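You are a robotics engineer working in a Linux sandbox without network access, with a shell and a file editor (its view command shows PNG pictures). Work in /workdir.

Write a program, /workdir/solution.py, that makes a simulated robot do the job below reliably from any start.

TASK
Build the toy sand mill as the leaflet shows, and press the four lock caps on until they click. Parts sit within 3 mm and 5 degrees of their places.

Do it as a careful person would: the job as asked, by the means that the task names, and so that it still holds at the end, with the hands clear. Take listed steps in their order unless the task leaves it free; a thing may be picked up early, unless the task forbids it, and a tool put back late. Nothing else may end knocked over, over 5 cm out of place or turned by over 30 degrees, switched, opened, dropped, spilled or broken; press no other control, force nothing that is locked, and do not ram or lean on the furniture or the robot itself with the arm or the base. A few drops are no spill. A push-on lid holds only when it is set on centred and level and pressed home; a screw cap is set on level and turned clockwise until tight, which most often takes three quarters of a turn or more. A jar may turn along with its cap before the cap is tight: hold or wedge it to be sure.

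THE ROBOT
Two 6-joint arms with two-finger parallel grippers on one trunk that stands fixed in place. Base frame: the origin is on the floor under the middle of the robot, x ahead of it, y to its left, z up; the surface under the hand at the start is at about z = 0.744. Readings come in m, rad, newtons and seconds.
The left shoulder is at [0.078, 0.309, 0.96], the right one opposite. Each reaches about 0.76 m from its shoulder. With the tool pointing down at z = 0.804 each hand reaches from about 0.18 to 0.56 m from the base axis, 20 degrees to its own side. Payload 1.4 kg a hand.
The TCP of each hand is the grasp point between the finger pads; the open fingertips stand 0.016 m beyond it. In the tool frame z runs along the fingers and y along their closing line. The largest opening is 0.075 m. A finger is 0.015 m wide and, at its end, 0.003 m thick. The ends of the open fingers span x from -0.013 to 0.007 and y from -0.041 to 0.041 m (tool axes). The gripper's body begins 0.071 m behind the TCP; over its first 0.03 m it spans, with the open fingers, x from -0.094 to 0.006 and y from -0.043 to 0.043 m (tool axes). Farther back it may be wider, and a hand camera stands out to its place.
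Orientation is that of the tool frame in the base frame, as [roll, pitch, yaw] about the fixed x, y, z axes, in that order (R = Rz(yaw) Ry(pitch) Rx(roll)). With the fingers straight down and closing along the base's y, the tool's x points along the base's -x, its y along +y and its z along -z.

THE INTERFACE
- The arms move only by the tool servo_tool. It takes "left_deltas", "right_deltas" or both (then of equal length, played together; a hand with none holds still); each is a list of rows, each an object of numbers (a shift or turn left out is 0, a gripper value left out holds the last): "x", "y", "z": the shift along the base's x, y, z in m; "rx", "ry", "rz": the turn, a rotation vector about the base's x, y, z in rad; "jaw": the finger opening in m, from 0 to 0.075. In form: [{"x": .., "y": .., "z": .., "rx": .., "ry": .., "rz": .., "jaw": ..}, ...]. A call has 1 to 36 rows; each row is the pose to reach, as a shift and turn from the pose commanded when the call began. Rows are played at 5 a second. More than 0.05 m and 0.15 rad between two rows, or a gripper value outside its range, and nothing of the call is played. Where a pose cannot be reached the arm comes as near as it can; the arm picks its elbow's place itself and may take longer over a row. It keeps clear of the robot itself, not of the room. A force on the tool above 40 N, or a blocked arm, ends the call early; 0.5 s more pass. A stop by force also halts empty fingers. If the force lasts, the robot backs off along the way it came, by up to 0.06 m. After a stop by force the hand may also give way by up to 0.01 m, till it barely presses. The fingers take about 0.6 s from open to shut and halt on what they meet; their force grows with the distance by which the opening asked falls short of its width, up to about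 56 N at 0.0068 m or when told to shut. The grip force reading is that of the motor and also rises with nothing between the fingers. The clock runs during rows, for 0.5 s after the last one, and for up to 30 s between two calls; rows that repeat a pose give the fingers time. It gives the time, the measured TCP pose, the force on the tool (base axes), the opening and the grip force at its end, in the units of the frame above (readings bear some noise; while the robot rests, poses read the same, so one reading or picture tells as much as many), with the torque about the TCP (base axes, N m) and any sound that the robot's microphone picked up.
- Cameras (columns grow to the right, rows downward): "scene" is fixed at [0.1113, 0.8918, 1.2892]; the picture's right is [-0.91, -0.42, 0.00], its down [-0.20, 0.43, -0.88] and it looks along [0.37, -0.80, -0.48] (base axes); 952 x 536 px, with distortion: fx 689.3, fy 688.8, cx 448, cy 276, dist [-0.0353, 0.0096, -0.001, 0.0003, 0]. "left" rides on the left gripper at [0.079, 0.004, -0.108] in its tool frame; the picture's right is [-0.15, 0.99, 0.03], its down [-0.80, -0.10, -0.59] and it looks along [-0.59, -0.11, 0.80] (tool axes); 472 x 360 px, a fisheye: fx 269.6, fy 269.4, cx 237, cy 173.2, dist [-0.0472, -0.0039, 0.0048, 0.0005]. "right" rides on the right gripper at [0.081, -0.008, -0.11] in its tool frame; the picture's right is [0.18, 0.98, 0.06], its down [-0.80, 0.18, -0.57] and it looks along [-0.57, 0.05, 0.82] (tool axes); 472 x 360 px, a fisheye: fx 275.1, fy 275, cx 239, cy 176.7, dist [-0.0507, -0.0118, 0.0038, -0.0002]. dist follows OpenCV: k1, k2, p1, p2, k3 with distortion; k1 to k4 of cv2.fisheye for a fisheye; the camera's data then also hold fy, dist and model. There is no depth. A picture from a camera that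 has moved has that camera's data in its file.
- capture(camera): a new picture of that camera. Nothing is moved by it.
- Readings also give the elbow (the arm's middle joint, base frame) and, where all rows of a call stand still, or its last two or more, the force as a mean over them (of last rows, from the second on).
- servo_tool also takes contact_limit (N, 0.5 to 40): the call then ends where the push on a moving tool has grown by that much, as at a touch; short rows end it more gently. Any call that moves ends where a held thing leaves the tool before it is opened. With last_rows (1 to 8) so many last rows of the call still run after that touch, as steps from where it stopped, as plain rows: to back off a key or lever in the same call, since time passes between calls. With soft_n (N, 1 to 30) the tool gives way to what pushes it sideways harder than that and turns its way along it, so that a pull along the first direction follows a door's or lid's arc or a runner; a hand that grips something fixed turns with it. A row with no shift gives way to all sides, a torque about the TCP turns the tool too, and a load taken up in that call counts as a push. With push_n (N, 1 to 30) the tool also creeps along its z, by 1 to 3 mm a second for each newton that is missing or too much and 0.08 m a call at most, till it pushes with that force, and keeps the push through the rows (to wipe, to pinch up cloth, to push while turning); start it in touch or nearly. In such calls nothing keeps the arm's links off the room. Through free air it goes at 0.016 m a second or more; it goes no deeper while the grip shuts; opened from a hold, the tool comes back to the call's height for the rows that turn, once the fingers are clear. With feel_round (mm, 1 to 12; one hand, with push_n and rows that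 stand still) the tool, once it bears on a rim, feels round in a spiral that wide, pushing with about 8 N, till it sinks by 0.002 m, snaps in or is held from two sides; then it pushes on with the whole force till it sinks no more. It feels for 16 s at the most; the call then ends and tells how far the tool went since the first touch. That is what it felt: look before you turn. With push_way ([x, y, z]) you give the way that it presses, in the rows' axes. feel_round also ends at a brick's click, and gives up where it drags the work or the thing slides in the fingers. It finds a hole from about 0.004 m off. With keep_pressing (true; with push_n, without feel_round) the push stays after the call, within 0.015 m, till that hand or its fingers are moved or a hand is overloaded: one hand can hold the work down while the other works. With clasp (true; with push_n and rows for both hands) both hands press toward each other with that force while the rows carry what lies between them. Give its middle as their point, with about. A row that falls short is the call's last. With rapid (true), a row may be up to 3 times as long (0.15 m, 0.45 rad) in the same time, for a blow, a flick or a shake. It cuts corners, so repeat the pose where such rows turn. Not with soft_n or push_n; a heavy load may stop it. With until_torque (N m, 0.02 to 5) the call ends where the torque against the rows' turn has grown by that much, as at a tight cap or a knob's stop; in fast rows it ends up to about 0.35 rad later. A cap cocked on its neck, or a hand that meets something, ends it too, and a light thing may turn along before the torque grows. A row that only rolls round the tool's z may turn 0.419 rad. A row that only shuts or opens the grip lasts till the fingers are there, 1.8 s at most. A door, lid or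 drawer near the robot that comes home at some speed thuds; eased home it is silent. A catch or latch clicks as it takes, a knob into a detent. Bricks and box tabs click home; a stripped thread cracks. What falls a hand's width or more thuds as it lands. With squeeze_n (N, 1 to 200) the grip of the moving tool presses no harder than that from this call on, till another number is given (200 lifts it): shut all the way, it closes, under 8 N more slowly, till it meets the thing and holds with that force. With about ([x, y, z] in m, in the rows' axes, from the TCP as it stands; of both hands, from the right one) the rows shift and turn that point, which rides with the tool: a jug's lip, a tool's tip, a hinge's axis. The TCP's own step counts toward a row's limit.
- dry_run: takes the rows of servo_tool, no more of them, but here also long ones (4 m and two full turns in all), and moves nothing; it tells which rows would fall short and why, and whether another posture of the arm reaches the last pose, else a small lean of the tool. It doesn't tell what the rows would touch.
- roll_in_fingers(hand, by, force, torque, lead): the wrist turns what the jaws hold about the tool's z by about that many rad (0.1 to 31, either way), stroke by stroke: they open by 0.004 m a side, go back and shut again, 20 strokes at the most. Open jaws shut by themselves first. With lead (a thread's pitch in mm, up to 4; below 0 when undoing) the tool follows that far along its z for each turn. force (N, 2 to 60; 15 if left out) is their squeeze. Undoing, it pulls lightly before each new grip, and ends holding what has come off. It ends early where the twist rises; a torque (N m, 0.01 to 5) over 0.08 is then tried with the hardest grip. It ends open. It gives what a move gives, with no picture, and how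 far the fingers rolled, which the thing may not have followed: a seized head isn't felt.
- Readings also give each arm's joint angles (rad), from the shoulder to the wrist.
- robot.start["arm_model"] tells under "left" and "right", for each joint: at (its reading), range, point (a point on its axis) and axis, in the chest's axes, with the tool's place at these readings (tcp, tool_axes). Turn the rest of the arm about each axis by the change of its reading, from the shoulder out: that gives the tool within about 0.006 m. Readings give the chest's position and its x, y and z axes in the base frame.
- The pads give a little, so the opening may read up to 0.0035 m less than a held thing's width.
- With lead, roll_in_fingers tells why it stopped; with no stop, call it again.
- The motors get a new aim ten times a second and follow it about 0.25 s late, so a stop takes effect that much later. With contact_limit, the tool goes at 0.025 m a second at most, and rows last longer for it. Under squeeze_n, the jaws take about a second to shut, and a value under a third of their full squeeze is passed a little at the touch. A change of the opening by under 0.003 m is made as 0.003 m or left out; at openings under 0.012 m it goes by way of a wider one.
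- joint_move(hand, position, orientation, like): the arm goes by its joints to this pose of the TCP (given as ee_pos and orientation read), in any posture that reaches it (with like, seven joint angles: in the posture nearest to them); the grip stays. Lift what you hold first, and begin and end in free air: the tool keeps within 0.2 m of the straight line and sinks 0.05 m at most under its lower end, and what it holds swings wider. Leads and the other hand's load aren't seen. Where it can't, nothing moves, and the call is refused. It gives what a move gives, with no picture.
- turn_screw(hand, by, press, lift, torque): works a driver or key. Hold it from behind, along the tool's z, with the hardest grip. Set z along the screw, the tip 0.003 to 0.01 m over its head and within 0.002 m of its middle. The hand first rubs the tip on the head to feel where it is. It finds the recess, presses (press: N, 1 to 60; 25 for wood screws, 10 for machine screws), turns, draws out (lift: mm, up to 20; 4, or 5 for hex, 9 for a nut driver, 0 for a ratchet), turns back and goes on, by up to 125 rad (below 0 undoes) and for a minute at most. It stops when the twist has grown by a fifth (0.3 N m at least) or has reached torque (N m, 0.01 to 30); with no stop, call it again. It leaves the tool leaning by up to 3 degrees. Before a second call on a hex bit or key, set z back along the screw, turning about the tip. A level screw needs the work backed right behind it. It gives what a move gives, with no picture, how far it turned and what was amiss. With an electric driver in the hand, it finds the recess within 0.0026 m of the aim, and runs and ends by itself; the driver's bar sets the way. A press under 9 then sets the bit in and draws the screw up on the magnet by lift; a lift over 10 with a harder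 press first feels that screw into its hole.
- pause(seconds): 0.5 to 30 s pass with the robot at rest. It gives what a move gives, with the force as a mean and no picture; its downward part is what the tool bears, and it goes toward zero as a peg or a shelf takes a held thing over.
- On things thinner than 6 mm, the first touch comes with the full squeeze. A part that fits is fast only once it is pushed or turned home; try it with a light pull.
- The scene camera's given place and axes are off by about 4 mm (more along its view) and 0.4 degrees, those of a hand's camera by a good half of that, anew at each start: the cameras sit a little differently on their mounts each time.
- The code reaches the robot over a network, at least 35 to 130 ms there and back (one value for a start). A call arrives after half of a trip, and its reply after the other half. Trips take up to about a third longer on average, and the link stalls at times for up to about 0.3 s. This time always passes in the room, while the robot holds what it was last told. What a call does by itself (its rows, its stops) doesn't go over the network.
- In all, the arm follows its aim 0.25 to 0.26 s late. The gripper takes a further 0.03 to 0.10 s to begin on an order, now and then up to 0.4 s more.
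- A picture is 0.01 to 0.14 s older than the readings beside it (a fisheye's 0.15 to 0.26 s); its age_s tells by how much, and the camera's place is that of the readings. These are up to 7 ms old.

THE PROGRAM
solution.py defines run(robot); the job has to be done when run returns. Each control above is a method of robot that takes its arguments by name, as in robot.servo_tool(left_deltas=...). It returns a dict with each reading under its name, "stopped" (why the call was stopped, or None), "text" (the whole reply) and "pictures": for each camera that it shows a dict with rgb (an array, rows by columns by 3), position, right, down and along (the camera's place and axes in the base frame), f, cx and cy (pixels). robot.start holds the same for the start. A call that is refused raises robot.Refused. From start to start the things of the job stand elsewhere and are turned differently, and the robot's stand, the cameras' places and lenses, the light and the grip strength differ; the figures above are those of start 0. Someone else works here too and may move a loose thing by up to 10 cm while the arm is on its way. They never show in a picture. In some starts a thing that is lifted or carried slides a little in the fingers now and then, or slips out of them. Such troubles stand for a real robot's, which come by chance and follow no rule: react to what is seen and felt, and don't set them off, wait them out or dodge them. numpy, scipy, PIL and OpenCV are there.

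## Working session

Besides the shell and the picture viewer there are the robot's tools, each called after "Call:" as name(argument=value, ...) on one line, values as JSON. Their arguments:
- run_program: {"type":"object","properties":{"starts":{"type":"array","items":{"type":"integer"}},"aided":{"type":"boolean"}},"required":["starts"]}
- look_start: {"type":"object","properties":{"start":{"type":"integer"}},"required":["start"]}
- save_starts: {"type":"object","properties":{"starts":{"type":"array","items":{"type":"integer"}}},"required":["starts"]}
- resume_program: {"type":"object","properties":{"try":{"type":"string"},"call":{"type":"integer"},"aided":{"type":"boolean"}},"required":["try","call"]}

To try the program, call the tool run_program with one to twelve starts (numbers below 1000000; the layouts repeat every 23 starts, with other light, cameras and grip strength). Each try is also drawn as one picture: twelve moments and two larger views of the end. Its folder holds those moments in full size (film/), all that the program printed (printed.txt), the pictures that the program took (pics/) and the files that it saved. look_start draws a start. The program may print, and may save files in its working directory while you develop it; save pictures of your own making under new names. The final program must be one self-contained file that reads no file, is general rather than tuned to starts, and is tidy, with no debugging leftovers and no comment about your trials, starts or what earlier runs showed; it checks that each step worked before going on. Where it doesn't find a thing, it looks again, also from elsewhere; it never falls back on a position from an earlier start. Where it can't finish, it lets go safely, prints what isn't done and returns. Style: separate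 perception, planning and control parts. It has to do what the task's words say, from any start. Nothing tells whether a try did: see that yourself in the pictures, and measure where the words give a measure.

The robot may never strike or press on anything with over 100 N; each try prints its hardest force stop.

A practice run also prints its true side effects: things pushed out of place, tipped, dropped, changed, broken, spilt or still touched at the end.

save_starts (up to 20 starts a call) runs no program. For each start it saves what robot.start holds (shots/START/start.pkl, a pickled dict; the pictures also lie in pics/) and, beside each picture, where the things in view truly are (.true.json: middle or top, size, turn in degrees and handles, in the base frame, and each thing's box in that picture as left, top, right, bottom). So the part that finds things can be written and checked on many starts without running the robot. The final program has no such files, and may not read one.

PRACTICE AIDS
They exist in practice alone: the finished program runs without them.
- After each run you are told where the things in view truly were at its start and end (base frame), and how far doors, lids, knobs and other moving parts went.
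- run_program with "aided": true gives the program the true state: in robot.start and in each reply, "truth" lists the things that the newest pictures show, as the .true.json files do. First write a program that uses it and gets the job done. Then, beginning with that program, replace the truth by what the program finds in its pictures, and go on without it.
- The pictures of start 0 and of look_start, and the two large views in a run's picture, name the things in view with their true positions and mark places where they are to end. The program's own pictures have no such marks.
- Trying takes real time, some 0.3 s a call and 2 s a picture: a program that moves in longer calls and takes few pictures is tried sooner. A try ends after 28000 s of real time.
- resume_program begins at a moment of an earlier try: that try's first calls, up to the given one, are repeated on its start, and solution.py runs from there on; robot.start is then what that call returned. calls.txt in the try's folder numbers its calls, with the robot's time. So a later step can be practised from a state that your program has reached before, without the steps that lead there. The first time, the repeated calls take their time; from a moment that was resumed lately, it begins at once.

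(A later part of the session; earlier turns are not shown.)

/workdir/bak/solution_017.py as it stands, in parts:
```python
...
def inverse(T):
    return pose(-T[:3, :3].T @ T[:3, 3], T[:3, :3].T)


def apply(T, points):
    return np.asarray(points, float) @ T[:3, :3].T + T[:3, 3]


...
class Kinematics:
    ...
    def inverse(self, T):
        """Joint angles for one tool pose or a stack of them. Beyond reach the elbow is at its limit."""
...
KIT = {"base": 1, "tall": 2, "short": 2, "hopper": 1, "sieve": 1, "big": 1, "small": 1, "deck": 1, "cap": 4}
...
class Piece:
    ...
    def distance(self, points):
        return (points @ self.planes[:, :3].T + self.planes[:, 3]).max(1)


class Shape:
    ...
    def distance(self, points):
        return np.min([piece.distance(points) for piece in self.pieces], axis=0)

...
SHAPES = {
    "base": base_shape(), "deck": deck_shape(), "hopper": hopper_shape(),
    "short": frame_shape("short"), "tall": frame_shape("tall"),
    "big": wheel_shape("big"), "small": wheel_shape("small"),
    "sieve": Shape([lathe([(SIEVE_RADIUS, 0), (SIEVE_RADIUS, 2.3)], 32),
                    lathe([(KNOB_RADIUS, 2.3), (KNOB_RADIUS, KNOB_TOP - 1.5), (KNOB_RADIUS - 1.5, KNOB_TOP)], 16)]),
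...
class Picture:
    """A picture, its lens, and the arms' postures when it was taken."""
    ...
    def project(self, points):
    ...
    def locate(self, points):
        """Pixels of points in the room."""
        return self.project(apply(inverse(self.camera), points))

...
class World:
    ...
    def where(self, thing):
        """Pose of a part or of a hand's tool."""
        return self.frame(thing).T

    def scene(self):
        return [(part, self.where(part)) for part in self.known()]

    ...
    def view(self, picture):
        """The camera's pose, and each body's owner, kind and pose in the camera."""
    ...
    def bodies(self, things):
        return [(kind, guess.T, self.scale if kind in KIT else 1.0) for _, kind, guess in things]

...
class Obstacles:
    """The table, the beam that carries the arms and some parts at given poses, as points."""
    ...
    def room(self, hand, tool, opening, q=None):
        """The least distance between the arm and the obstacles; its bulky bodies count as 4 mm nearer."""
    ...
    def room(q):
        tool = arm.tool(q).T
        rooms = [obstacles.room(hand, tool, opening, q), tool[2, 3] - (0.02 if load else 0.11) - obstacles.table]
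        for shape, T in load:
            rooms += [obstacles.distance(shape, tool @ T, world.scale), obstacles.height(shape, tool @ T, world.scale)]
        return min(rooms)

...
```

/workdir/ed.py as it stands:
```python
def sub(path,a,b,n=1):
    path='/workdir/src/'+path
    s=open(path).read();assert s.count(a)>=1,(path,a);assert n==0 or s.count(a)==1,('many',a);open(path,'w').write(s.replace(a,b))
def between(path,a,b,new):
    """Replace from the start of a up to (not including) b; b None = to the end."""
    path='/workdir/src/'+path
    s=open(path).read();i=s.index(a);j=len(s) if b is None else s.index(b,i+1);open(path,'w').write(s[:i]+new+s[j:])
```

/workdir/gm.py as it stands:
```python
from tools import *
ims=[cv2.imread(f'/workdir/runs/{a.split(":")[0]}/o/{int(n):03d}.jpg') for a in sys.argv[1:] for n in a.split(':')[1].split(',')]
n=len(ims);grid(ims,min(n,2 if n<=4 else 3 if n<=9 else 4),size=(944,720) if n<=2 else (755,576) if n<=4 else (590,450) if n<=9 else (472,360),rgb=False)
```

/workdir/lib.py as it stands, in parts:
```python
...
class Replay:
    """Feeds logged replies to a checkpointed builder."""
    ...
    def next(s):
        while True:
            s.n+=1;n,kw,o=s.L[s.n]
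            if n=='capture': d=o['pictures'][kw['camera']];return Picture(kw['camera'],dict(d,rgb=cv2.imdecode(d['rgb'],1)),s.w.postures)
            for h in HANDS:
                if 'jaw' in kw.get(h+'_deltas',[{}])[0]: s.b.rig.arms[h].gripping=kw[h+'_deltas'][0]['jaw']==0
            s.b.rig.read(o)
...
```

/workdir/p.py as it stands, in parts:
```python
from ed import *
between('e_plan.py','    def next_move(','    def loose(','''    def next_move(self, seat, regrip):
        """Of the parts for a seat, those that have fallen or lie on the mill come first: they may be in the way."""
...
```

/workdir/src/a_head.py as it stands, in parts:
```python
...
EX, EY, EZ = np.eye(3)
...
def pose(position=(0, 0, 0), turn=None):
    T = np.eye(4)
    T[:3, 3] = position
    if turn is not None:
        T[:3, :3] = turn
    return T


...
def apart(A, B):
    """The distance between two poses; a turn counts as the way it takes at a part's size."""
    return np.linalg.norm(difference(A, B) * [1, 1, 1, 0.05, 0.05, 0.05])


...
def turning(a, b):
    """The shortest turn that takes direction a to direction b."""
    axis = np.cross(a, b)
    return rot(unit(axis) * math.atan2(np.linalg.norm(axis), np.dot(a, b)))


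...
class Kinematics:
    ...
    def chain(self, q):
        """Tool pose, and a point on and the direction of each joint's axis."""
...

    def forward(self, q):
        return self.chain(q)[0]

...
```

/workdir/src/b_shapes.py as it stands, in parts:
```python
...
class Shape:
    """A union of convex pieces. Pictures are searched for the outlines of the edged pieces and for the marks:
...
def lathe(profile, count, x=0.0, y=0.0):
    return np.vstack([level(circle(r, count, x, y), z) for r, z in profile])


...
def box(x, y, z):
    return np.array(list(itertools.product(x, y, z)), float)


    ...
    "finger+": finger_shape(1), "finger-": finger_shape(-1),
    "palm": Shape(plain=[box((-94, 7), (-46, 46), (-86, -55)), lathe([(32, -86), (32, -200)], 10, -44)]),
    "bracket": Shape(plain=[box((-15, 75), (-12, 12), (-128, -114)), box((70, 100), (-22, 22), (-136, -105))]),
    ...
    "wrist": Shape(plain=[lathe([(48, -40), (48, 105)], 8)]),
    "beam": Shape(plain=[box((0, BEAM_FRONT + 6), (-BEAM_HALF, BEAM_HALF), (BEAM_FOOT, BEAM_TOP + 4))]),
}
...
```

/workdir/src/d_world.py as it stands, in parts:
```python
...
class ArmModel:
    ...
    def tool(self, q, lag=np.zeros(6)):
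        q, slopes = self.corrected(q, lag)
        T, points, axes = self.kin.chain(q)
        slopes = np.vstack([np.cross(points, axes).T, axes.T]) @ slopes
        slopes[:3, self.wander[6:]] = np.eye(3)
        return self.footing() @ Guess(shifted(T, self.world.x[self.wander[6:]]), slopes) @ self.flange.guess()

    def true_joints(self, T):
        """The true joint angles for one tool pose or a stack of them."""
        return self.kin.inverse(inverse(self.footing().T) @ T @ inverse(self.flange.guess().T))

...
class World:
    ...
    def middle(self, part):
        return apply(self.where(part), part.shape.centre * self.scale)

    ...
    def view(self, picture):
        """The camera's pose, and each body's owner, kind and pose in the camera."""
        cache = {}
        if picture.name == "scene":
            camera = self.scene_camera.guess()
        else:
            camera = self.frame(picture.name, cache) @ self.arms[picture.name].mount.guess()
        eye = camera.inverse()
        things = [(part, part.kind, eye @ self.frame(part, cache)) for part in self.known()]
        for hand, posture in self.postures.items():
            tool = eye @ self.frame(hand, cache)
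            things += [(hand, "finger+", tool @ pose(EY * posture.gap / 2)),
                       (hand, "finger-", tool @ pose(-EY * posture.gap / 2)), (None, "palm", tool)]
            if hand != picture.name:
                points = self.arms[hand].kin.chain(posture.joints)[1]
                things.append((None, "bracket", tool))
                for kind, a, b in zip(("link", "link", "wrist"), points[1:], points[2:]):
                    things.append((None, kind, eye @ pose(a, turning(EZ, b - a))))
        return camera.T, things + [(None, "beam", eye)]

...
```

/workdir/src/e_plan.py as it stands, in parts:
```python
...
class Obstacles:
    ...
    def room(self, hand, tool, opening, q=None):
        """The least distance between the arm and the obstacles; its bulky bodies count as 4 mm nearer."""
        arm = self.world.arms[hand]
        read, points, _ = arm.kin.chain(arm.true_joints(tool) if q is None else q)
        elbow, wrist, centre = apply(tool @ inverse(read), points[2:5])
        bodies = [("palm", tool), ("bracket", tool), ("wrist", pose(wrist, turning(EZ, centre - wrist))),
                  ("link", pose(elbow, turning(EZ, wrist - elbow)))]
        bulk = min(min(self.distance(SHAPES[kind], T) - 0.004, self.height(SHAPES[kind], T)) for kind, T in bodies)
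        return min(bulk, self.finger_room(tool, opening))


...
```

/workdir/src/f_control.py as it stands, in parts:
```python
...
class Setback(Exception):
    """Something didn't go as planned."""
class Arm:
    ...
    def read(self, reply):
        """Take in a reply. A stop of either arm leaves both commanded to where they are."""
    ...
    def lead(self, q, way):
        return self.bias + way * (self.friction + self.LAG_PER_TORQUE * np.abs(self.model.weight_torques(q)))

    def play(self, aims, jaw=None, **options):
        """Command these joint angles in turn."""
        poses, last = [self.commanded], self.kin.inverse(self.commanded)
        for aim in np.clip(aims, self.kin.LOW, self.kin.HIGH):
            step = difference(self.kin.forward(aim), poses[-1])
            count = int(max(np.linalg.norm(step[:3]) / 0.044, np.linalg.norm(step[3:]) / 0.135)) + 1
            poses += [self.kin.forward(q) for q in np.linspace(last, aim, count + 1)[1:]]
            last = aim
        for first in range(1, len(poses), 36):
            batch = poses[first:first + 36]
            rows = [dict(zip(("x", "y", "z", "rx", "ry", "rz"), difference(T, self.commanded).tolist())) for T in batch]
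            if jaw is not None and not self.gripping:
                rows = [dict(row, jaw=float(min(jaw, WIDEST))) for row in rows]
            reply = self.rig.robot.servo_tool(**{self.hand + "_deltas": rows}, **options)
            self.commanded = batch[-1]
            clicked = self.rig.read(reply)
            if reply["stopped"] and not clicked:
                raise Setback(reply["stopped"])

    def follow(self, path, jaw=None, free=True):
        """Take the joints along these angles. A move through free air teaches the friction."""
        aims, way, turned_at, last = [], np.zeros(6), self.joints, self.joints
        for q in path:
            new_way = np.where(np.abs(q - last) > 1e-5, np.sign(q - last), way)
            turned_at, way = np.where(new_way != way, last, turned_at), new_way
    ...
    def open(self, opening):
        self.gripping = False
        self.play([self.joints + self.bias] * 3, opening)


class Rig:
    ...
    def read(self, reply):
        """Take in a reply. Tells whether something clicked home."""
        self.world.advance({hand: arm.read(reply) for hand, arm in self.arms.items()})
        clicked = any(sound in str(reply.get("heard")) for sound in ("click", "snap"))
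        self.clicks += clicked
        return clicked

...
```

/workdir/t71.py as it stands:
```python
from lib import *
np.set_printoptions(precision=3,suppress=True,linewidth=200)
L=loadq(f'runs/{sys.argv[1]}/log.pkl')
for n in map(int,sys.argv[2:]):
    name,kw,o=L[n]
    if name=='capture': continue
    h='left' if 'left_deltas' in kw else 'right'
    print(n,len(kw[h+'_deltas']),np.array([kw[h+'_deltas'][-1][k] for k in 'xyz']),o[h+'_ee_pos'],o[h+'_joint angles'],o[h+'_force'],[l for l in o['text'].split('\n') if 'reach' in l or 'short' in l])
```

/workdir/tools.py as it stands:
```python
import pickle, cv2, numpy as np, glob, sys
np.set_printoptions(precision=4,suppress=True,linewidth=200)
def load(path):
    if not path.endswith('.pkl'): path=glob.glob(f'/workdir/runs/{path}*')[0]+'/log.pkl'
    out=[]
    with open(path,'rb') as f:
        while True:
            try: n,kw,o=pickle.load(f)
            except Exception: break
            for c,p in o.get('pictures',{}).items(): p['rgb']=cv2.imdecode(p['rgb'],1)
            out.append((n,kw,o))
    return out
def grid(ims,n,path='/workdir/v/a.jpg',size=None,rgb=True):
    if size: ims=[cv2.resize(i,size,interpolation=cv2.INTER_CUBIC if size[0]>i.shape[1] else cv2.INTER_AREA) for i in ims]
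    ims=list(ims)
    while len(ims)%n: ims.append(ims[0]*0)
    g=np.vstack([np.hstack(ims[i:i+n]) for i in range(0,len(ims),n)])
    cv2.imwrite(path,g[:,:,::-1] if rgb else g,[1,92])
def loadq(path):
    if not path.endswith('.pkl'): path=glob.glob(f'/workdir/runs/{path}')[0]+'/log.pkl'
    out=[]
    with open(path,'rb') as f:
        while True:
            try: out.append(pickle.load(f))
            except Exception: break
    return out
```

```bash
cd /workdir && python3 t71.py 016_start3 568 570 572 576 578 580 | cut -c1-150; python3 t71.py 016_start9 528 530 531 532| cut -c1-150; python3 t71.py 018_start3 399 401 403| cut -c1-150; grep -h -B4 "leant" runs/016_start3/dbg.txt runs/016_start9/dbg.txt runs/018_start3/dbg.txt | sed 's/  */ /g' | cut -c1-130
```

```text
568 13 [-0.07  -0.076 -0.147] [0.2804, -0.0016, 0.8136] [0.735, 0.518, 0.0, 1.918, 0.648, 1.374, 1.501] [0.3, 0.3, 1.7] []
570 9 [ 0.002  0.002 -0.046] [0.2952, -0.0154, 0.7853] [0.738, 0.59, 0.0, 1.946, 0.461, 1.377, 1.506] [-0.4, 0.1, 3.0] []
572 10 [ 0.024 -0.019  0.081] [0.2957, -0.0122, 0.8265] [0.731, 0.49, 0.0, 1.908, 0.6, 1.375, 1.501] [-1.0, -0.4, -2.9] []
576 15 [-0.09   0.122 -0.165] [0.2837, 0.0102, 0.8157] [0.904, 0.976, 0.0, 1.117, 1.288, 1.503, 0.115] [-0.3, 0.3, 1.8] []
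578 9 [ 0.004 -0.008 -0.043] [0.2958, 0.0198, 0.7842] [0.883, 1.0, 0.0, 1.171, 1.133, 1.491, 0.168] [-0.3, 1.8, 2.9] []
580 10 [0.02  0.023 0.082] [0.2984, 0.0177, 0.8243] [0.876, 0.944, 0.0, 1.114, 1.246, 1.494, 0.166] [0.2, 0.6, -2.0] []
530 9 [-0.002 -0.    -0.024] [0.3645, -0.0662, 0.7813] [0.744, 0.956, 0.0, 1.281, 1.087, 1.67, -0.424] [-0.1, -0.6, 2.6] []
531 3 [0.018 0.018 0.027] [0.366, -0.0655, 0.7819] [0.744, 0.956, 0.0, 1.279, 1.087, 1.667, -0.424] [0.5, -0.5, -0.8] []
532 9 [ 0.01  -0.001  0.055] [0.3684, -0.0659, 0.822] [0.738, 0.892, 0.0, 1.227, 1.196, 1.669, -0.429] [1.1, 0.5, -2.7] []
399 28 [ 0.011  0.071 -0.027] [0.4063, -0.1185, 0.8068] [0.656, 0.712, 0.0, 1.606, 0.895, 1.726, -1.318] [0.7, 0.6, 1.7] []
401 9 [-0.002  0.    -0.043] [0.4213, -0.1081, 0.777] [0.656, 0.773, 0.0, 1.627, 0.74, 1.728, -1.314] [-0.3, -0.5, 2.3] []
403 10 [0.027 0.016 0.079] [0.4229, -0.1101, 0.8164] [0.648, 0.695, 0.0, 1.587, 0.855, 1.724, -1.316] [-0.8, -0.3, -1.8] []
 pic 224 right cap 33/0.61
SETBACK the lock cap has moved
MOVE cap left tilt -12 width 19 relay cost 7.3 [283. 9.1 759.5] -> [586.8 190.5 753.6] call 564 wall 978 cpu 111
 pic 225 left cap 32/0.88
 !! 570 ['the left forearm leant on something, up to 6 N']
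 pic 226 left cap 33/0.64
 seen [-16.2 13.8 -16.8 55.8 66. 2.7]
SETBACK the fingers don't get to the lock cap
 !! 572 ['the left forearm leant on something, up to 6 N']
MOVE cap right tilt -12 width 19 relay cost 7.2 [282.9 8.5 759.8] -> [527.2 -81.7 753.6] call 572 wall 995 cpu 112
 pic 227 right cap 31/0.90
 !! 578 ['the right forearm leant on something, up to 8 N']
 pic 228 right cap 38/0.84
 seen [ -7.1 -17.4 -15.1 -53.9 47.7 -25.8]
SETBACK the fingers don't get to the lock cap
 !! 580 ['the right forearm leant on something, up to 8 N']
--
 gap 16.6 of 17.9
 pic 208 right cap 30/0.69
 pic 209 scene cap 2/0.00
 in hand [ 0.6 0.2 0.7 0.5 17.3 2.7] gap 16.6
 !! 530 ['the right forearm leant on something, up to 8 N']
 !! 531 ['the right forearm leant on something, up to 8 N']
 !! 532 ['the right forearm leant on something, up to 4 N']
--
 pic 161 scene cap 18/1.00
 examined cap True [ 412.6 -111.5 758.5] lean 90 [([0.409, -0.115, 0.754], 90)]
MOVE cap right tilt -12 width 19 relay cost 4.9 [ 415.9 -118.5 758.5] -> [288.3 157.2 756.5] call 398 wall 847 cpu 92
 pic 162 right cap 31/0.93
 !! 401 ['the right forearm leant on something, up to 6 N']
 pic 163 right cap 31/0.82
 seen [-15.9 -10.1 -15.9 -52.8 64.5 6.7]
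SETBACK the fingers don't get to the lock cap
 !! 403 ['the right forearm leant on something, up to 6 N']
```

```bash
cd /workdir && sed -n '398,405p' runs/018_start3/calls.txt | cut -c1-150; python3 gm.py 018_start3:162,163 016_start3:225,226,227,228; cat > solution.py <<'E'
import cv2
def run(robot):
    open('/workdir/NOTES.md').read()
    print(robot.start['text'][:900])
    for c in ('scene','left'):
        cv2.imwrite(c+'.png', robot.capture(camera=c)['pictures'][c]['rgb'][:,:,::-1])
E
```

```text
398 737.9 s capture
399 750.7 s servo_tool
400 750.8 s capture
401 753.3 s servo_tool
402 753.3 s capture
403 756.0 s servo_tool
404 764.4 s servo_tool
405 767.1 s servo_tool
```

View /workdir/v/a.jpg

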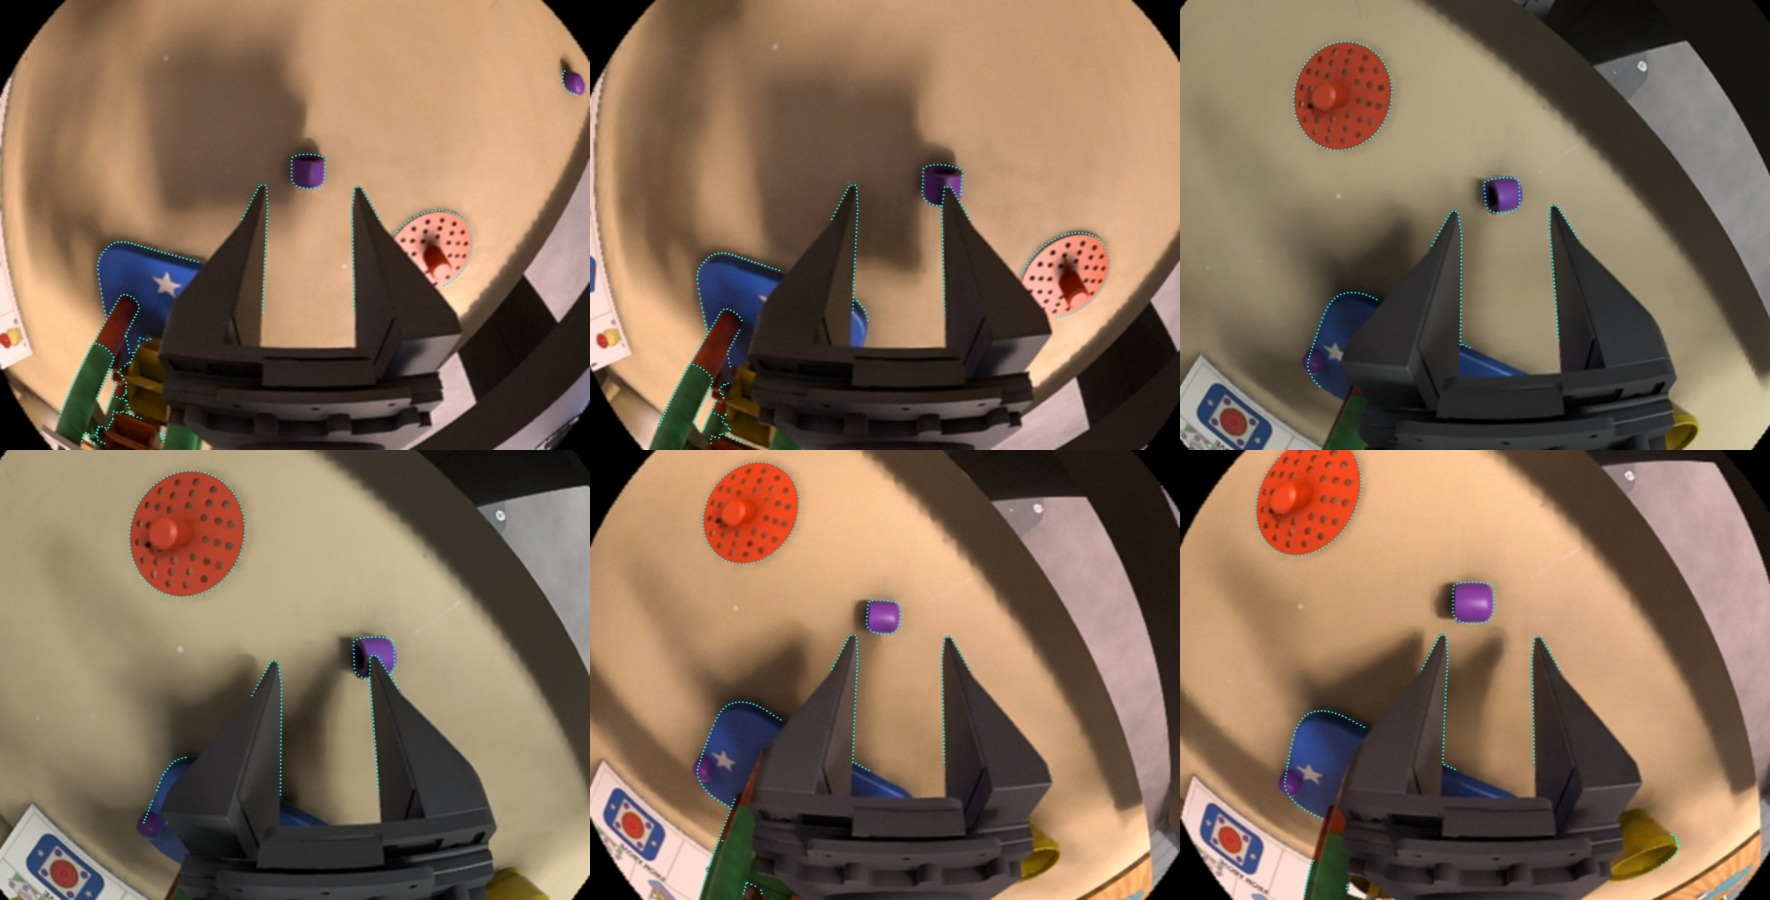

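Call:
resume_program(try="018_start3", call=401)

```text
start 3: the program ran to its end; ended at 753 s after 2 calls; force stops 0; side effects: mill cap1 is still touched; mill cap2 is still touched; picture: runs/019_start3/film.png
truly, at the start (base frame, m): mill base middle [0.451, 0.073, 0.758], turned -79.0 degrees; short side frame middle [0.595, 0.223, 0.781], turned 10.0 degrees; short side frame middle [0.472, 0.27, 0.781], turned -94.0 degrees; big paddle wheel middle [0.36, -0.291, 0.78], turned 81.0 degrees; tall side frame middle [0.434, 0.299, 0.795], turned -98.0 degrees; tall side frame middle [0.498, 0.503, 0.795], turned -172.0 degrees; small paddle wheel middle [0.488, -0.335, 0.771], turned -164.0 degrees; top deck middle [0.487, -0.114, 0.756], turned -45.0 degrees; sand hopper middle [0.336, 0.256, 0.773], turned 23.0 degrees; hopper sieve middle [0.303, -0.1, 0.757], turned 22.0 degrees; lock cap middle [0.255, 0.098, 0.754], turned 51.0 degrees; lock cap middle [0.301, -0.227, 0.754], turned 147.0 degrees; lock cap middle [0.286, 0.007, 0.754], turned -34.0 degrees; lock cap middle [0.268, -0.284, 0.754], turned 4.0 degrees
truly, at the end (base frame, m): mill base middle [0.451, 0.075, 0.758], turned -79.0 degrees; short side frame middle [0.417, 0.069, 0.793], turned -79.0 degrees; short side frame middle [0.487, 0.082, 0.793], turned -79.0 degrees; big paddle wheel middle [0.451, 0.076, 0.799], turned 101.0 degrees; tall side frame middle [0.488, 0.082, 0.864], turned 101.0 degrees; tall side frame middle [0.419, 0.07, 0.864], turned 101.0 degrees; small paddle wheel middle [0.455, 0.076, 0.867], turned -80.0 degrees; top deck middle [0.455, 0.076, 0.91], turned -79.0 degrees; sand hopper middle [0.336, 0.256, 0.773], turned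 23.0 degrees; hopper sieve middle [0.303, -0.1, 0.757], turned 22.0 degrees; lock cap middle [0.255, 0.098, 0.754], turned 51.0 degrees; lock cap middle [0.409, -0.115, 0.754], turned -154.0 degrees; lock cap middle [0.428, 0.032, 0.913], turned 6.0 degrees; lock cap middle [0.268, -0.284, 0.754], turned 4.0 degrees; leaflet middle [0.77, 0.086, 0.878], turned -89.0 degrees
time: 753.3
left_ee_pos: [0.0174, 0.4782, 1.048]
left_orientation: [-3.139, 0.251, -1.344]
left_force: [0.0, 2.3, 1.1]
left_moment: [0.02, 0.02, 0.02]
left_finger_gap: 0.0749
left_grip_force: 0.1
left_joint angles: [-1.808, -0.354, 0.0, 1.826, 1.421, 1.567, -0.009]
left_elbow: [0.077, 0.2299, 1.208]
right_ee_pos: [0.4213, -0.1078, 0.7772]
right_orientation: [-3.1, -0.152, -1.174]
right_force: [-0.4, -0.8, 3.8]
right_moment: [0.04, -0.02, 0.03]
right_finger_gap: 0.0389
right_grip_force: 0.0
right_joint angles: [0.656, 0.773, 0.0, 1.627, 0.74, 1.728, -1.314]
right_elbow: [0.2218, -0.1749, 1.1488]
right joints allow a turn about the tool's z of: [3.491, -0.698]
the right forearm leant on something, up to 6 N
chest position: [-0.0001, 0.0, 0.9599]
chest axes: [[1.0, 0.0, 0.0001], [0.0, 1.0, 0.0001], [-0.0001, -0.0001, 1.0]]
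```

```bash
cd /workdir && cp bak/solution_017.py solution.py; python3 - <<'E'
from lib import *
R=Replay('018_start3',398);R.next();p=R.next();w=R.w
L=R.L;d=L[398][2]['pictures']['scene'];pic=Picture('scene',dict(d,rgb=cv2.imread('runs/019_start3/scene.png')[:,:,::-1]),w.postures);pic.camera=w.view(pic)[0]
im=cv2.resize(pic.rgb,None,fx=3,fy=3,interpolation=cv2.INTER_CUBIC)
for k,T,s in w.bodies(w.view(pic)[1]):
    if k not in KIT and k!='beam':
        for pc in SHAPES[k].pieces:
            u=(pic.project(apply(T,pc.corners))*3+1).astype(np.int32);cv2.polylines(im,[cv2.convexHull(u)],True,(0,255,255),1)
c=pic.locate(w.where('right')[None,:3,3]+[0,0,.15])[0]*3
cv2.imwrite('v/a.jpg',cv2.getRectSubPix(im,(900,900),tuple(map(float,c)))[:,:,::-1])
T=w.where('right');np.set_printoptions(precision=0,suppress=True)
for q in w.parts:
    if q.kind=='cap': print(q.built,apply(inverse(T),w.middle(q))*1000)
O=Obstacles(w,[x for x in w.scene() if x[0].built]);print(O.room('right',T,.039),[(k,O.distance(SHAPES[k],T)) for k in('palm','bracket')])
E
ls runs/019_start3 runs/019_start3/film
```

```text
False [ 92. 216.  30.]
True [ -93.  -66. -146.]
False [-252.   68.  -25.]
False [-1. 19. 26.]
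0.003170062912509073 [('palm', np.float64(0.007170062912509073)), ('bracket', 0.03)]
runs/019_start3:
calls.txt
film
film.png
left.png
pics
printed.txt
scene.png
solution.py

runs/019_start3/film:
00_0s.png
01_30s.png
02_57s.png
03_111s.png
04_144s.png
05_181s.png
06_236s.png
07_298s.png
08_394s.png
09_520s.png
10_644s.png
11_753s.png
```

View /workdir/v/a.jpg

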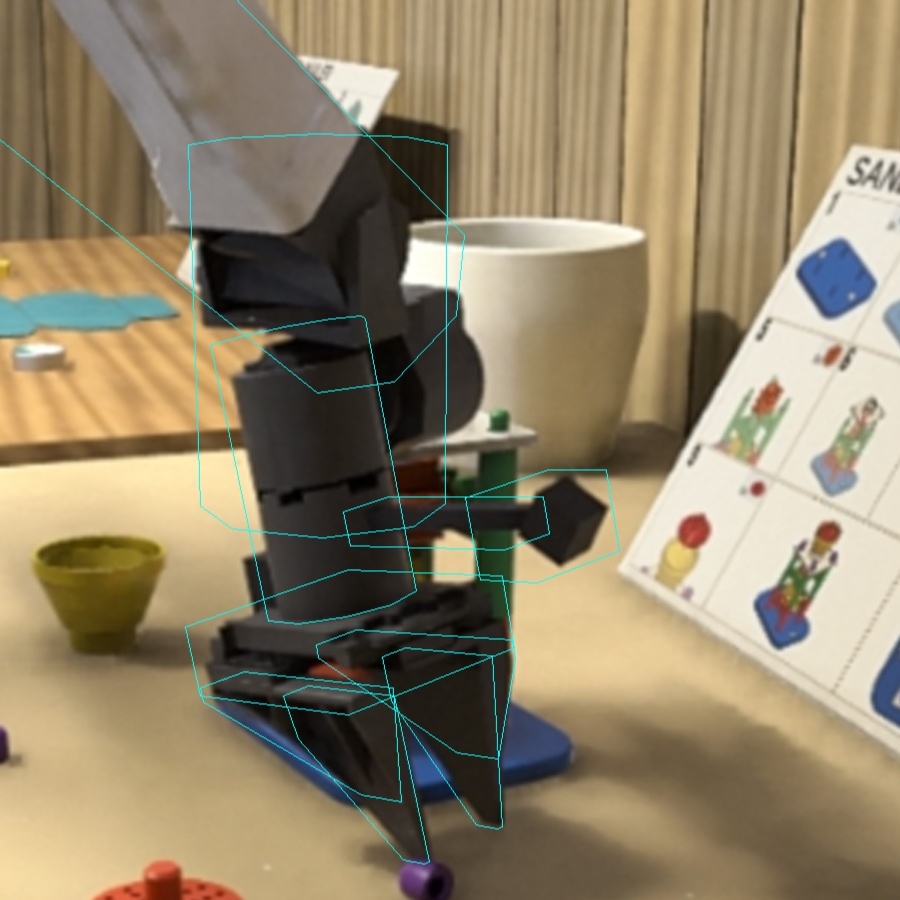

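```bash
cd /workdir && python3 - <<'E'
from ed import *
sub('a_head.py','''    def forward(self, q):
''','''    def limbs(self, q):
        """Kinds and poses of the arm's bodies from the shoulder to the wrist."""
        _, points, axes = self.chain(q)
        ways = np.vstack([np.diff(points[1:5], axis=0), -axes[4]])
        return [(kind, pose(point, turning(EZ, way)))
                for kind, point, way in zip(("link", "link", "wrist", "motor"), points[1:], ways)]

    def forward(self, q):
''')
sub('b_shapes.py','''    "beam": Shape(''','''    "motor": Shape(plain=[lathe([(31, 0), (31, 82)], 10)]),
    "beam": Shape(''')
sub('d_world.py','''                points = self.arms[hand].kin.chain(posture.joints)[1]
                things.append((None, "bracket", tool))
                for kind, a, b in zip(("link", "link", "wrist"), points[1:], points[2:]):
                    things.append((None, kind, eye @ pose(a, turning(EZ, b - a))))
''','''                things.append((None, "bracket", tool))
                things += [(None, kind, eye @ T) for kind, T in self.arms[hand].kin.limbs(posture.joints)]
''')
between('e_plan.py','''        read, points, _ = arm.kin.chain(arm.true_joints(tool)''','''        bulk = min(''','''        q = arm.true_joints(tool) if q is None else q
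        carry = tool @ inverse(arm.kin.forward(q))
        bodies = [("palm", tool), ("bracket", tool)] + [(kind, carry @ T) for kind, T in arm.kin.limbs(q)[1:]]
''')
E
cat > t74.py <<'E'
from lib import *
def show(w,pic,h):
    im=cv2.resize(pic.rgb,None,fx=3,fy=3,interpolation=cv2.INTER_CUBIC);arm=w.arms[h];tool=w.where(h);q=arm.true_joints(tool);carry=tool@inverse(arm.kin.forward(q))
    im=(255*(im/255)**.6).astype(np.uint8)
    for k,T in [("palm", tool), ("bracket", tool)] + [(kind, carry @ T) for kind, T in arm.kin.limbs(q)[1:]]:
        for pc in SHAPES[k].pieces:
            u=(pic.locate(apply(T,pc.corners))*3+1).astype(np.int32);cv2.polylines(im,[cv2.convexHull(u)],True,(255,0,0) if k=='motor' else (0,255,255),2)
    c=(tool@pose([-.03,0,-.15]))[None,:3,3];s=int(800/np.linalg.norm(c-pic.camera[:3,3]));c=pic.locate(c)[0]*3
    return cv2.resize(cv2.getRectSubPix(im,(s,s),tuple(map(float,c))),(450,450),interpolation=cv2.INTER_AREA)
R=Replay('018_start3',398);R.next();p=R.next();w=R.w
L=R.L;d=L[398][2]['pictures']['scene'];pic=Picture('scene',dict(d,rgb=cv2.imread('runs/019_start3/scene.png')[:,:,::-1]),w.postures);pic.camera=w.view(pic)[0]
ims=[show(w,pic,'right')]
ns=[n for n,(a,kw,o) in enumerate(L) if kw.get('camera')=='scene']
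for n in ns[2::len(ns)//11][:11]:
    m=max(i for i in range(n) if L[i][0]=='servo_tool');h='left' if 'left_deltas' in L[m][1] else 'right';R.b.rig.read(L[m][2])
    d=L[n][2]['pictures']['scene'];pic=Picture('scene',dict(d,rgb=cv2.imdecode(d['rgb'],1)),w.postures);pic.camera=w.view(pic)[0];ims.append(show(w,pic,h))
grid(ims,4)
E
python3 t74.py
```

```text
(no output)
```

View /workdir/v/a.jpg

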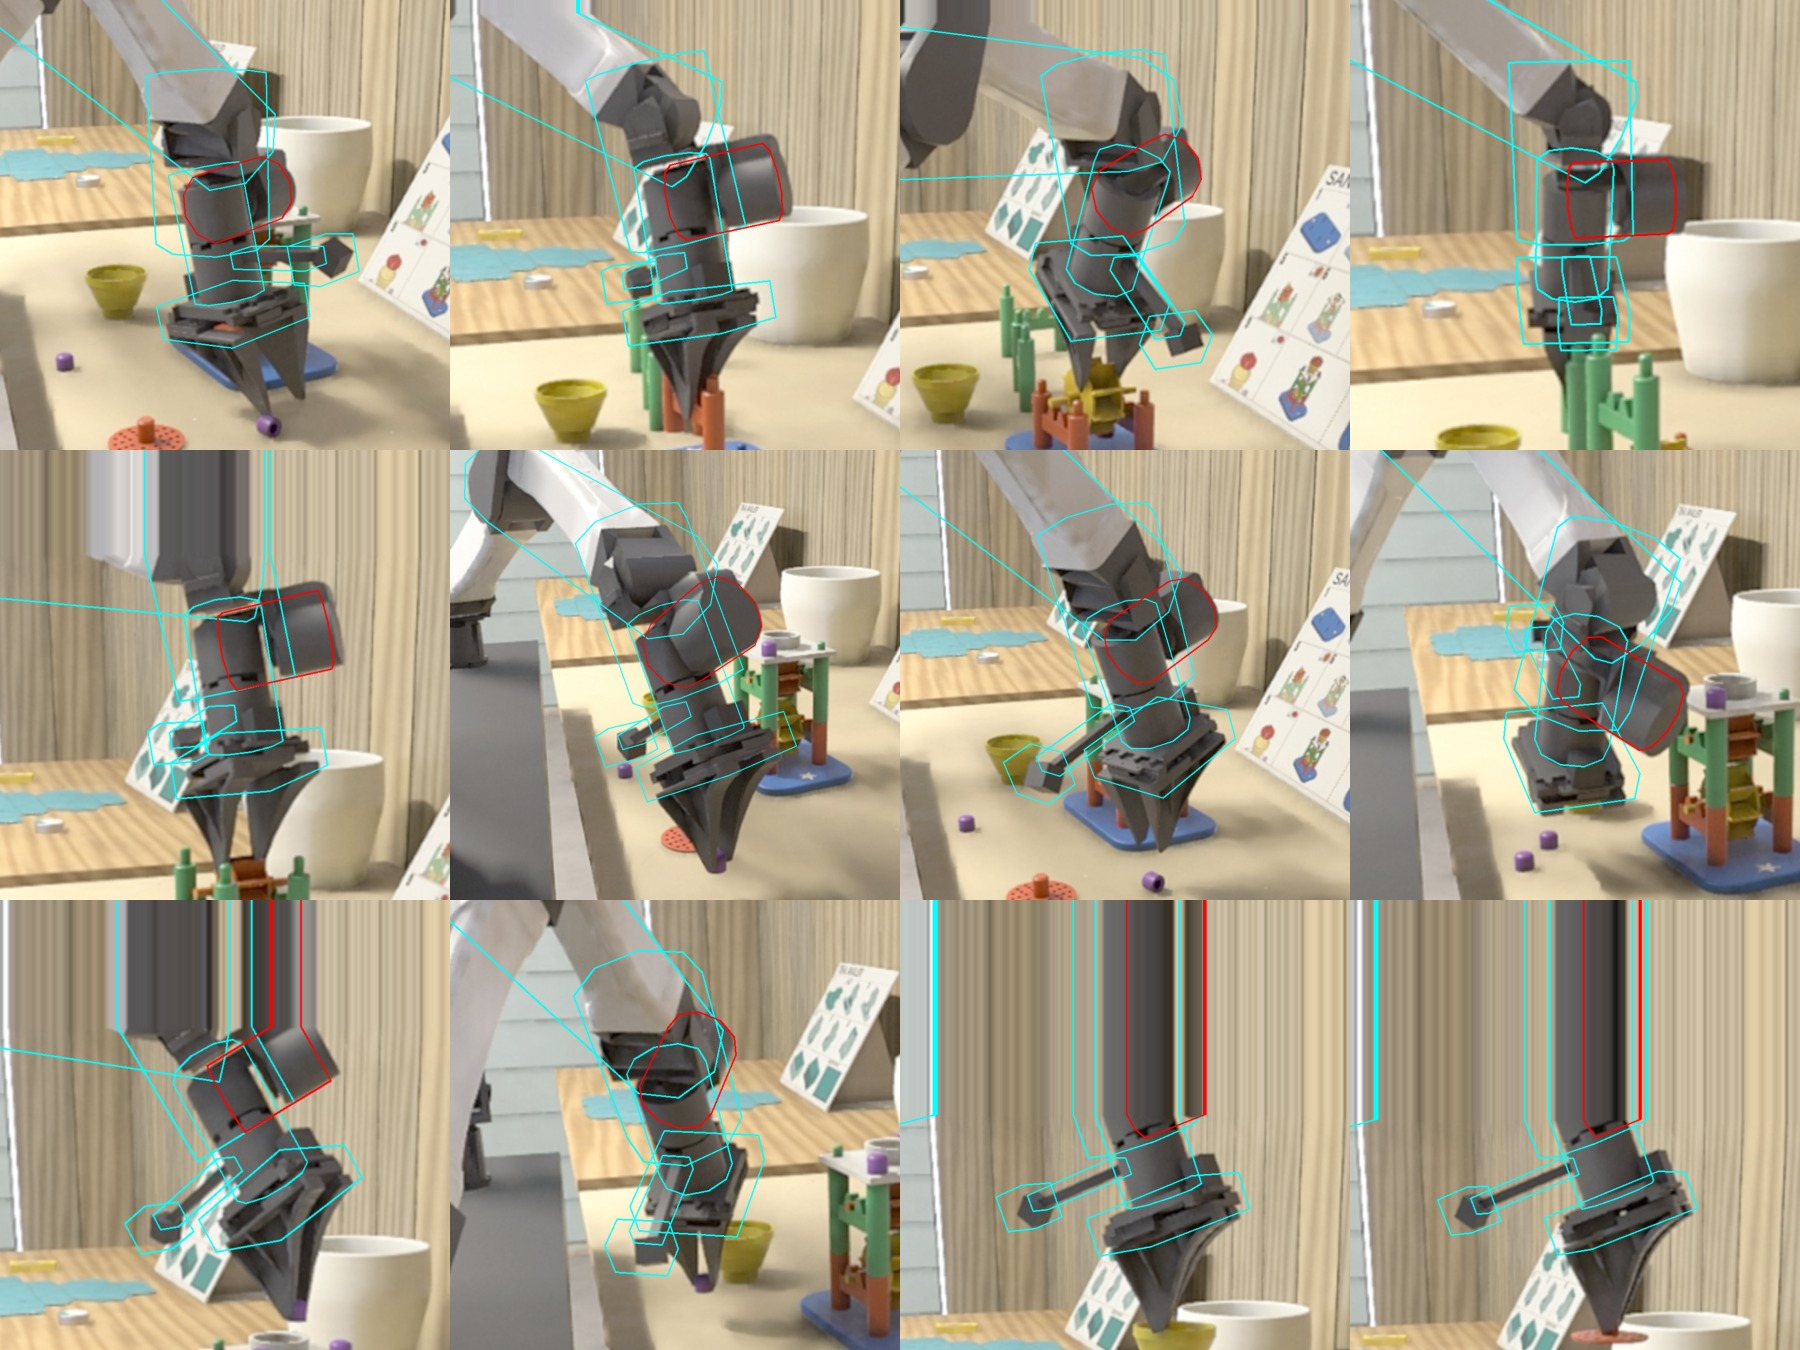

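```bash
cd /workdir && python3 - <<'E'
from ed import *
sub('b_shapes.py','[(31, 0), (31, 82)]','[(33, 0), (33, 92)]')
sub('b_shapes.py','''lathe([(32, -86), (32, -200)], 10, -44)]),''','''lathe([(32, -86), (32, -200)], 10, -44),
                         box((-84, -70), (-15, 15), (-110, -86))]),''')
sub('f_control.py','''            if reply["stopped"] and not clicked:
                raise Setback(reply["stopped"])
''','''            if reply["stopped"] and not clicked:
                raise Setback(reply["stopped"])
            if "out of reach" in reply["text"]:
                reached = self.kin.forward(self.joints + self.lead(self.joints, self.way))
                if apart(reached, self.commanded) > 0.004:
                    self.commanded = reached
                    raise Setback(f"the {self.hand} arm falls short")
''')
E
cat t15.py; grep -n "def apart" -A5 src/a_head.py
```

```text
from lib import *
def mkworld(l,dx=0,dy=0):
    st=pickle.load(open(f'shots/0/start.pkl','rb'));w=World(st)
    w.advance({h:Posture(w.arms[h].kin.joints(st),np.zeros(6),0.075,False) for h in HANDS})
    parts,z,s=truth_parts(LAY[l]);w.x[w.size_index]=s-1;w.x[w.table.index[2]]=z-0.742
    for k,T in parts: w.lay([p for p in w.parts if p.kind==k and not p.known][0],shifted(T,[dx,dy,0]))
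    P=np.array([w.where(p)[:2,3] for p in w.parts]);lo,hi=P.min(0)-0.05,P.max(0)+0.03
    g=np.array(list(itertools.product(np.arange(lo[0],hi[0],0.03),np.arange(lo[1],hi[1],0.03))))
    if os.environ.get('BOX'): return w,np.c_[g,np.minimum(g-lo,hi-g).min(1)-0.015]
    E=ConvexHull(np.vstack([apply(T,p.shape.corners)[:,:2] for p,T in w.scene()])).equations
    return w,np.c_[g,-(g@E[:,:2].T+E[:,2]).max(1)+0.04,-(g@E[:,:2].T+E[:,2]).max(1)]
def desc(m,T):
    tl=lambda t:round(np.degrees(np.arctan2(-t[2,0],-t[2,2])));a,b=tl(T@m.hold.T),tl(m.goal@m.hold.seated)
    return '%s:%s%d%s%s%s(%.0f)'%(m.part.kind[:2],m.hand[0].upper(),a,'/%d'%b if abs(a-b)>5 else '','p%d'%m.hold.cost if m.hold.cost else '',{'fit':'','relay':'>','slide':'~'}[m.action],m.cost)
def simulate(w,spots,upto=None):
    seats=leaflet(w.base);F=Foreman(w,seats,spots);out=[]
    for seat in seats:
        for k in range(14):
            m=F.next_move(seat,False)
            if m is None: out.append(seat.kind+':NONE');break
            out.append(desc(m,w.where(m.part)))
            if m.action=='fit': break
            g=m.goal
            if m.action=='relay' and g[2,2]>0.45 and m.part.kind in ROUND: g=pose(g[:3,3])
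            w.lay(m.part,g)
        p=m.part if m and m.action=='fit' else [p for p in F.loose() if p.kind==seat.kind][0]
        w.attach(p,w.base,seat.nominal(w));p.built=True;seat.part=p
    return out
if __name__=='__main__':
  for l in map(int,sys.argv[2:]) if sys.argv[2:] else range(23):
    w,spots=mkworld(l,float(sys.argv[1]));t=time.time();out=simulate(w,spots)
    print(l,'%.0fs'%(time.time()-t),' '.join(out),flush=True)
59:def apart(A, B):
60-    """The distance between two poses; a turn counts as the way it takes at a part's size."""
61-    return np.linalg.norm(difference(A, B) * [1, 1, 1, 0.05, 0.05, 0.05])
62-
63-
64-def moved(T, step):
```

```bash
cd /workdir && (timeout 570 python3 t15.py 0 0 1 2 3 4 5 6 7 8 9 10 > o1 2>&1 &); timeout 570 python3 t15.py 0 11 12 13 14 15 16 17 18 19 20 21 22 > o2 2>&1; sleep 5; cat o1 o2 | sed -E 's/ [a-z]{2}:[LR][0-9]+\([0-2]\)//g'
```

```text
0 13s sh:L20p2(3) bi:R38(3)
1 14s sh:L30p2(3) bi:R50>(6) ta:L20p2(3) sm:L38p8>(7) ho:R50(3)
2 12s sh:L20p2(3) sh:L30p2(4) ta:L30p2(3) sm:L30(3) de:L50(3) ca:R45>(4)
3 9s sh:L20p2(3) sm:R20>(5)
4 11s ca:R20>(4)
5 30s ba:L20~(1) sh:L38p2(4) bi:R10>(4) ta:L20p2(3) sm:R20>(4) ca:R50(3)
6 11s
7 8s
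8 10s sh:L30p2>(3) bi:R50p14>(10) sm:R45p8>(7)
9 13s sh:L30p2(3) ta:L20p2(3)
10 12s sh:L30p2(4) sm:R20>(5) ca:R30(3)
11 13s ta:R38p2>(5) sh:R45p2>(4) sh:R68p12>(12) bi:R60>(7) sm:R30p8>(6)
12 10s sh:L20p2(4)
13 11s sh:L20p2(3) ta:L20p2(3) ca:L0>(3)
14 13s sh:L38p2(4) ta:L30p2(3) ta:L38p2>(4) ho:R38>(3) si:R20>(3)
15 16s sh:L30p2(3) sh:L38p2(4) ta:L50p2>(4) sm:L38>(4) ca:R45(3) ca:L45(3)
16 35s ba:R30~(3) de:R0p14~(10) sh:L20>(3) sh:L20>(3) ta:L45p2(5) ta:L30p2(3) sm:L20>(6) sm:R30(3) de:R50>(6) ca:R45(3)
17 16s ca:R0p14~(12) ta:L30p2>(3) de:R50(3) ca:R50(4)
18 14s sh:L30p2(3) ta:L20p2(3) ta:L45p2>(4) sm:R38>(5) ca:R20>(3)
19 13s sh:L30p2(3) sm:L38p8>(7) ca:R38(3) ca:R0>(4)
20 16s sh:L30p2(3) ta:L38p2(4)
21 10s
22 16s ta:L20p2(3)
```

```bash
cd /workdir && f(){ grep -E "^MOVE|SETBACK|examined|!!" runs/018_start$1/dbg.txt | sed 's/  */ /g; s/wall.*//' | cut -c1-150; }; f 2 | head -n 42; echo;  f 7 | sed -n '2,32p'
```

```text
MOVE short left tilt 10 width 10 fit cost 1.4 [549.4 363.2 737.3] -> [530.2 108.1 748.9] call 25 
MOVE short left tilt 38 width 19 fit cost 4.2 [655.3 403.7 737.4] -> [593.1 138.7 748.8] call 52 
SETBACK FORCED DROP [616.6 256.4 851. ]
SETBACK forced drop
 examined short True [608.3 200. 753. ] lean 89 [([0.611, 0.201, 0.752], 89)]
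 examined short True [608. 200.1 753.3] lean 90 [([0.611, 0.201, 0.752], 89)]
MOVE short left tilt 45 width 19 relay cost 7.9 [642.9 201.4 753. ] -> [590. 340. 737.7] call 82 
SETBACK FORCED DROP [551.2 278.6 853.6]
SETBACK forced drop
 examined short True [628.4 259.6 747.7] lean 90 [([0.631, 0.261, 0.746], 90)]
 examined short True [628.5 259.5 748. ] lean 90 [([0.631, 0.261, 0.746], 90)]
MOVE short left tilt 0 width 0 slide cost 7.0 [616.9 292.4 747.8] -> [572.2 314.8 747.8] call 112 
MOVE short left tilt 30 width 19 relay cost 11.6 [582.5 268. 748.2] -> [460.5 13.6 749. ] call 124 
SETBACK the fingers don't get to the short side frame
MOVE short left tilt 20 width 19 relay cost 9.9 [584.9 268.5 751.4] -> [473.5 14.7 752.8] call 130 
 examined short True [471.1 -22.5 748.2] lean 90 [([0.473, -0.024, 0.746], 90)]
 examined short True [471.2 -22.6 748.4] lean 90 [([0.473, -0.024, 0.746], 90)]
MOVE short right tilt 50 width 19 relay cost 6.9 [475.1 12.1 748.4] -> [ 440. -110. 739.1] call 158 
SETBACK FORCED DROP [432.6 -45.7 800.5]
SETBACK forced drop
 examined short True [477.8 -24.5 748.5] lean 90 [([0.479, -0.026, 0.746], 90)]
 examined short True [477.9 -24.3 748.8] lean 90 [([0.479, -0.026, 0.746], 90)]
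MOVE short right tilt 45 width 19 relay cost 7.5 [488.6 8.8 748.7] -> [ 440. -110. 739.5] call 190 
MOVE short left tilt 30 width 19 fit cost 3.4 [ 441.8 -110.8 739.5] -> [593.4 139.9 750.7] call 207 
MOVE big left tilt 20 width 33 fit cost 1.6 [ 331.5 -156.2 773.4] -> [561.5 124.6 792.2] call 236 
 !! 249 ['stopped in row 9 (left hand): the held thing left the tool; the commanded pose is now the measured one']
SETBACK stopped in row 9 (left hand): the held thing left the tool; the commanded pose is now the measured one
 examined big True [386.9 -92.2 773.4] lean 0 [([0.387, -0.095, 0.771], 0)]
 examined big True [387.1 -92.1 773.4] lean 0 [([0.387, -0.095, 0.771], 0)]
MOVE big left tilt 20 width 33 fit cost 1.6 [387.1 -92.1 773.4] -> [561.5 124.5 792.4] call 267 
SETBACK FORCED DROP [444.3 -39.2 857.7]
SETBACK forced drop
 examined big True [446.3 98.6 774.7] lean 46 [([0.446, 0.098, 0.772], 119)]
 examined big True [446.3 98.8 774.8] lean 46 [([0.446, 0.098, 0.772], 119)]
MOVE big right tilt 45 width 8 relay cost 5.6 [446.3 98.8 774.8] -> [ 380. -140. 773.9] call 298 
SETBACK no way is seen to fit a big paddle wheel
 examined big True [ 379.9 -140.6 773.4] lean 0 [([0.38, -0.143, 0.771], 135)]
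 examined big True [ 380.3 -140.6 773.5] lean 0 [([0.38, -0.143, 0.771], 135)]
MOVE big left tilt 30 width 33 fit cost 1.8 [ 380.3 -140.6 773.5] -> [561.6 124.4 792.5] call 336 
MOVE tall left tilt 20 width 10 fit cost 0.4 [472.6 365. 739.7] -> [529.4 111.2 807.7] call 387 
MOVE tall left tilt 30 width 19 fit cost 3.3 [305.4 341.2 740.2] -> [590.6 142.9 808.3] call 418 
MOVE small left tilt 30 width 33 fit cost 3.1 [388.3 200.5 765.1] -> [559.9 127.7 859.5] call 442 

MOVE short left tilt 20 width 18 fit cost 2.8 [292.8 779.2 744.7] -> [457.2 349.1 755.9] call 50 
SETBACK FORCED DROP [423.2 547.4 915.6]
SETBACK forced drop
 examined short True [598.9 459.1 764.5] lean 82 [([0.598, 0.456, 0.765], 82)]
 examined short True [597.9 458.8 764.8] lean 83 [([0.598, 0.456, 0.765], 82)]
MOVE tall left tilt 20 width 18 relay cost 3.0 [536.2 521.4 745.4] -> [410. 100. 745.5] call 77 
SETBACK the tall side frame isn't where it was
 examined tall True [582.9 519.4 755. ] lean 90 [([0.583, 0.518, 0.756], 90)]
 examined tall True [582.8 519.3 755.2] lean 90 [([0.583, 0.518, 0.756], 90)]
MOVE short left tilt -22 width 18 relay cost 8.7 [621.1 434.1 760.7] -> [410. 70. 746.] call 92 
MOVE short left tilt 20 width 9 fit cost 0.2 [411.3 70.5 746.1] -> [455.9 347.1 757.2] call 108 
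MOVE big left tilt 20 width 31 fit cost 1.0 [411. 675.2 779.5] -> [444.9 315.2 797.3] call 130 
 !! 145 ['heard: thud']
SETBACK FORCED DROP [428.7 650.2 901. ]
SETBACK forced drop
 examined big True [484.5 660.6 780.5] lean 47 [([0.484, 0.66, 0.781], 61)]
 examined big True [484.4 660.1 780.5] lean 47 [([0.484, 0.66, 0.781], 61)]
MOVE big left tilt 45 width 8 relay cost 7.6 [484.4 660.1 780.5] -> [410. 100. 779.6] call 161 
 !! 173 ['heard: thud']
SETBACK FORCED DROP [544.4 436.4 888.5]
SETBACK forced drop
 examined big True [556.8 347.5 780.5] lean 47 [([0.556, 0.346, 0.781], 119)]
 examined big True [556.6 347.3 780.4] lean 46 [([0.556, 0.346, 0.781], 119)]
MOVE big left tilt 38 width 8 relay cost 5.5 [556.6 347.3 780.4] -> [410. 100. 780.] call 189 
SETBACK no way is seen to fit a big paddle wheel
 examined big True [409.1 99. 779.7] lean 0 [([0.408, 0.097, 0.78], 135)]
 examined big True [409. 98.8 779.6] lean 0 [([0.408, 0.097, 0.78], 135)]
MOVE big left tilt 10 width 31 fit cost 0.7 [409. 98.8 779.6] -> [445.1 314.9 797.7] call 222 
MOVE tall left tilt 30 width 18 relay cost 8.5 [535.8 522.9 756.1] -> [406.8 147.1 756.5] call 249 
SETBACK FORCED DROP [597.1 441.4 807.3]
SETBACK forced drop
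```

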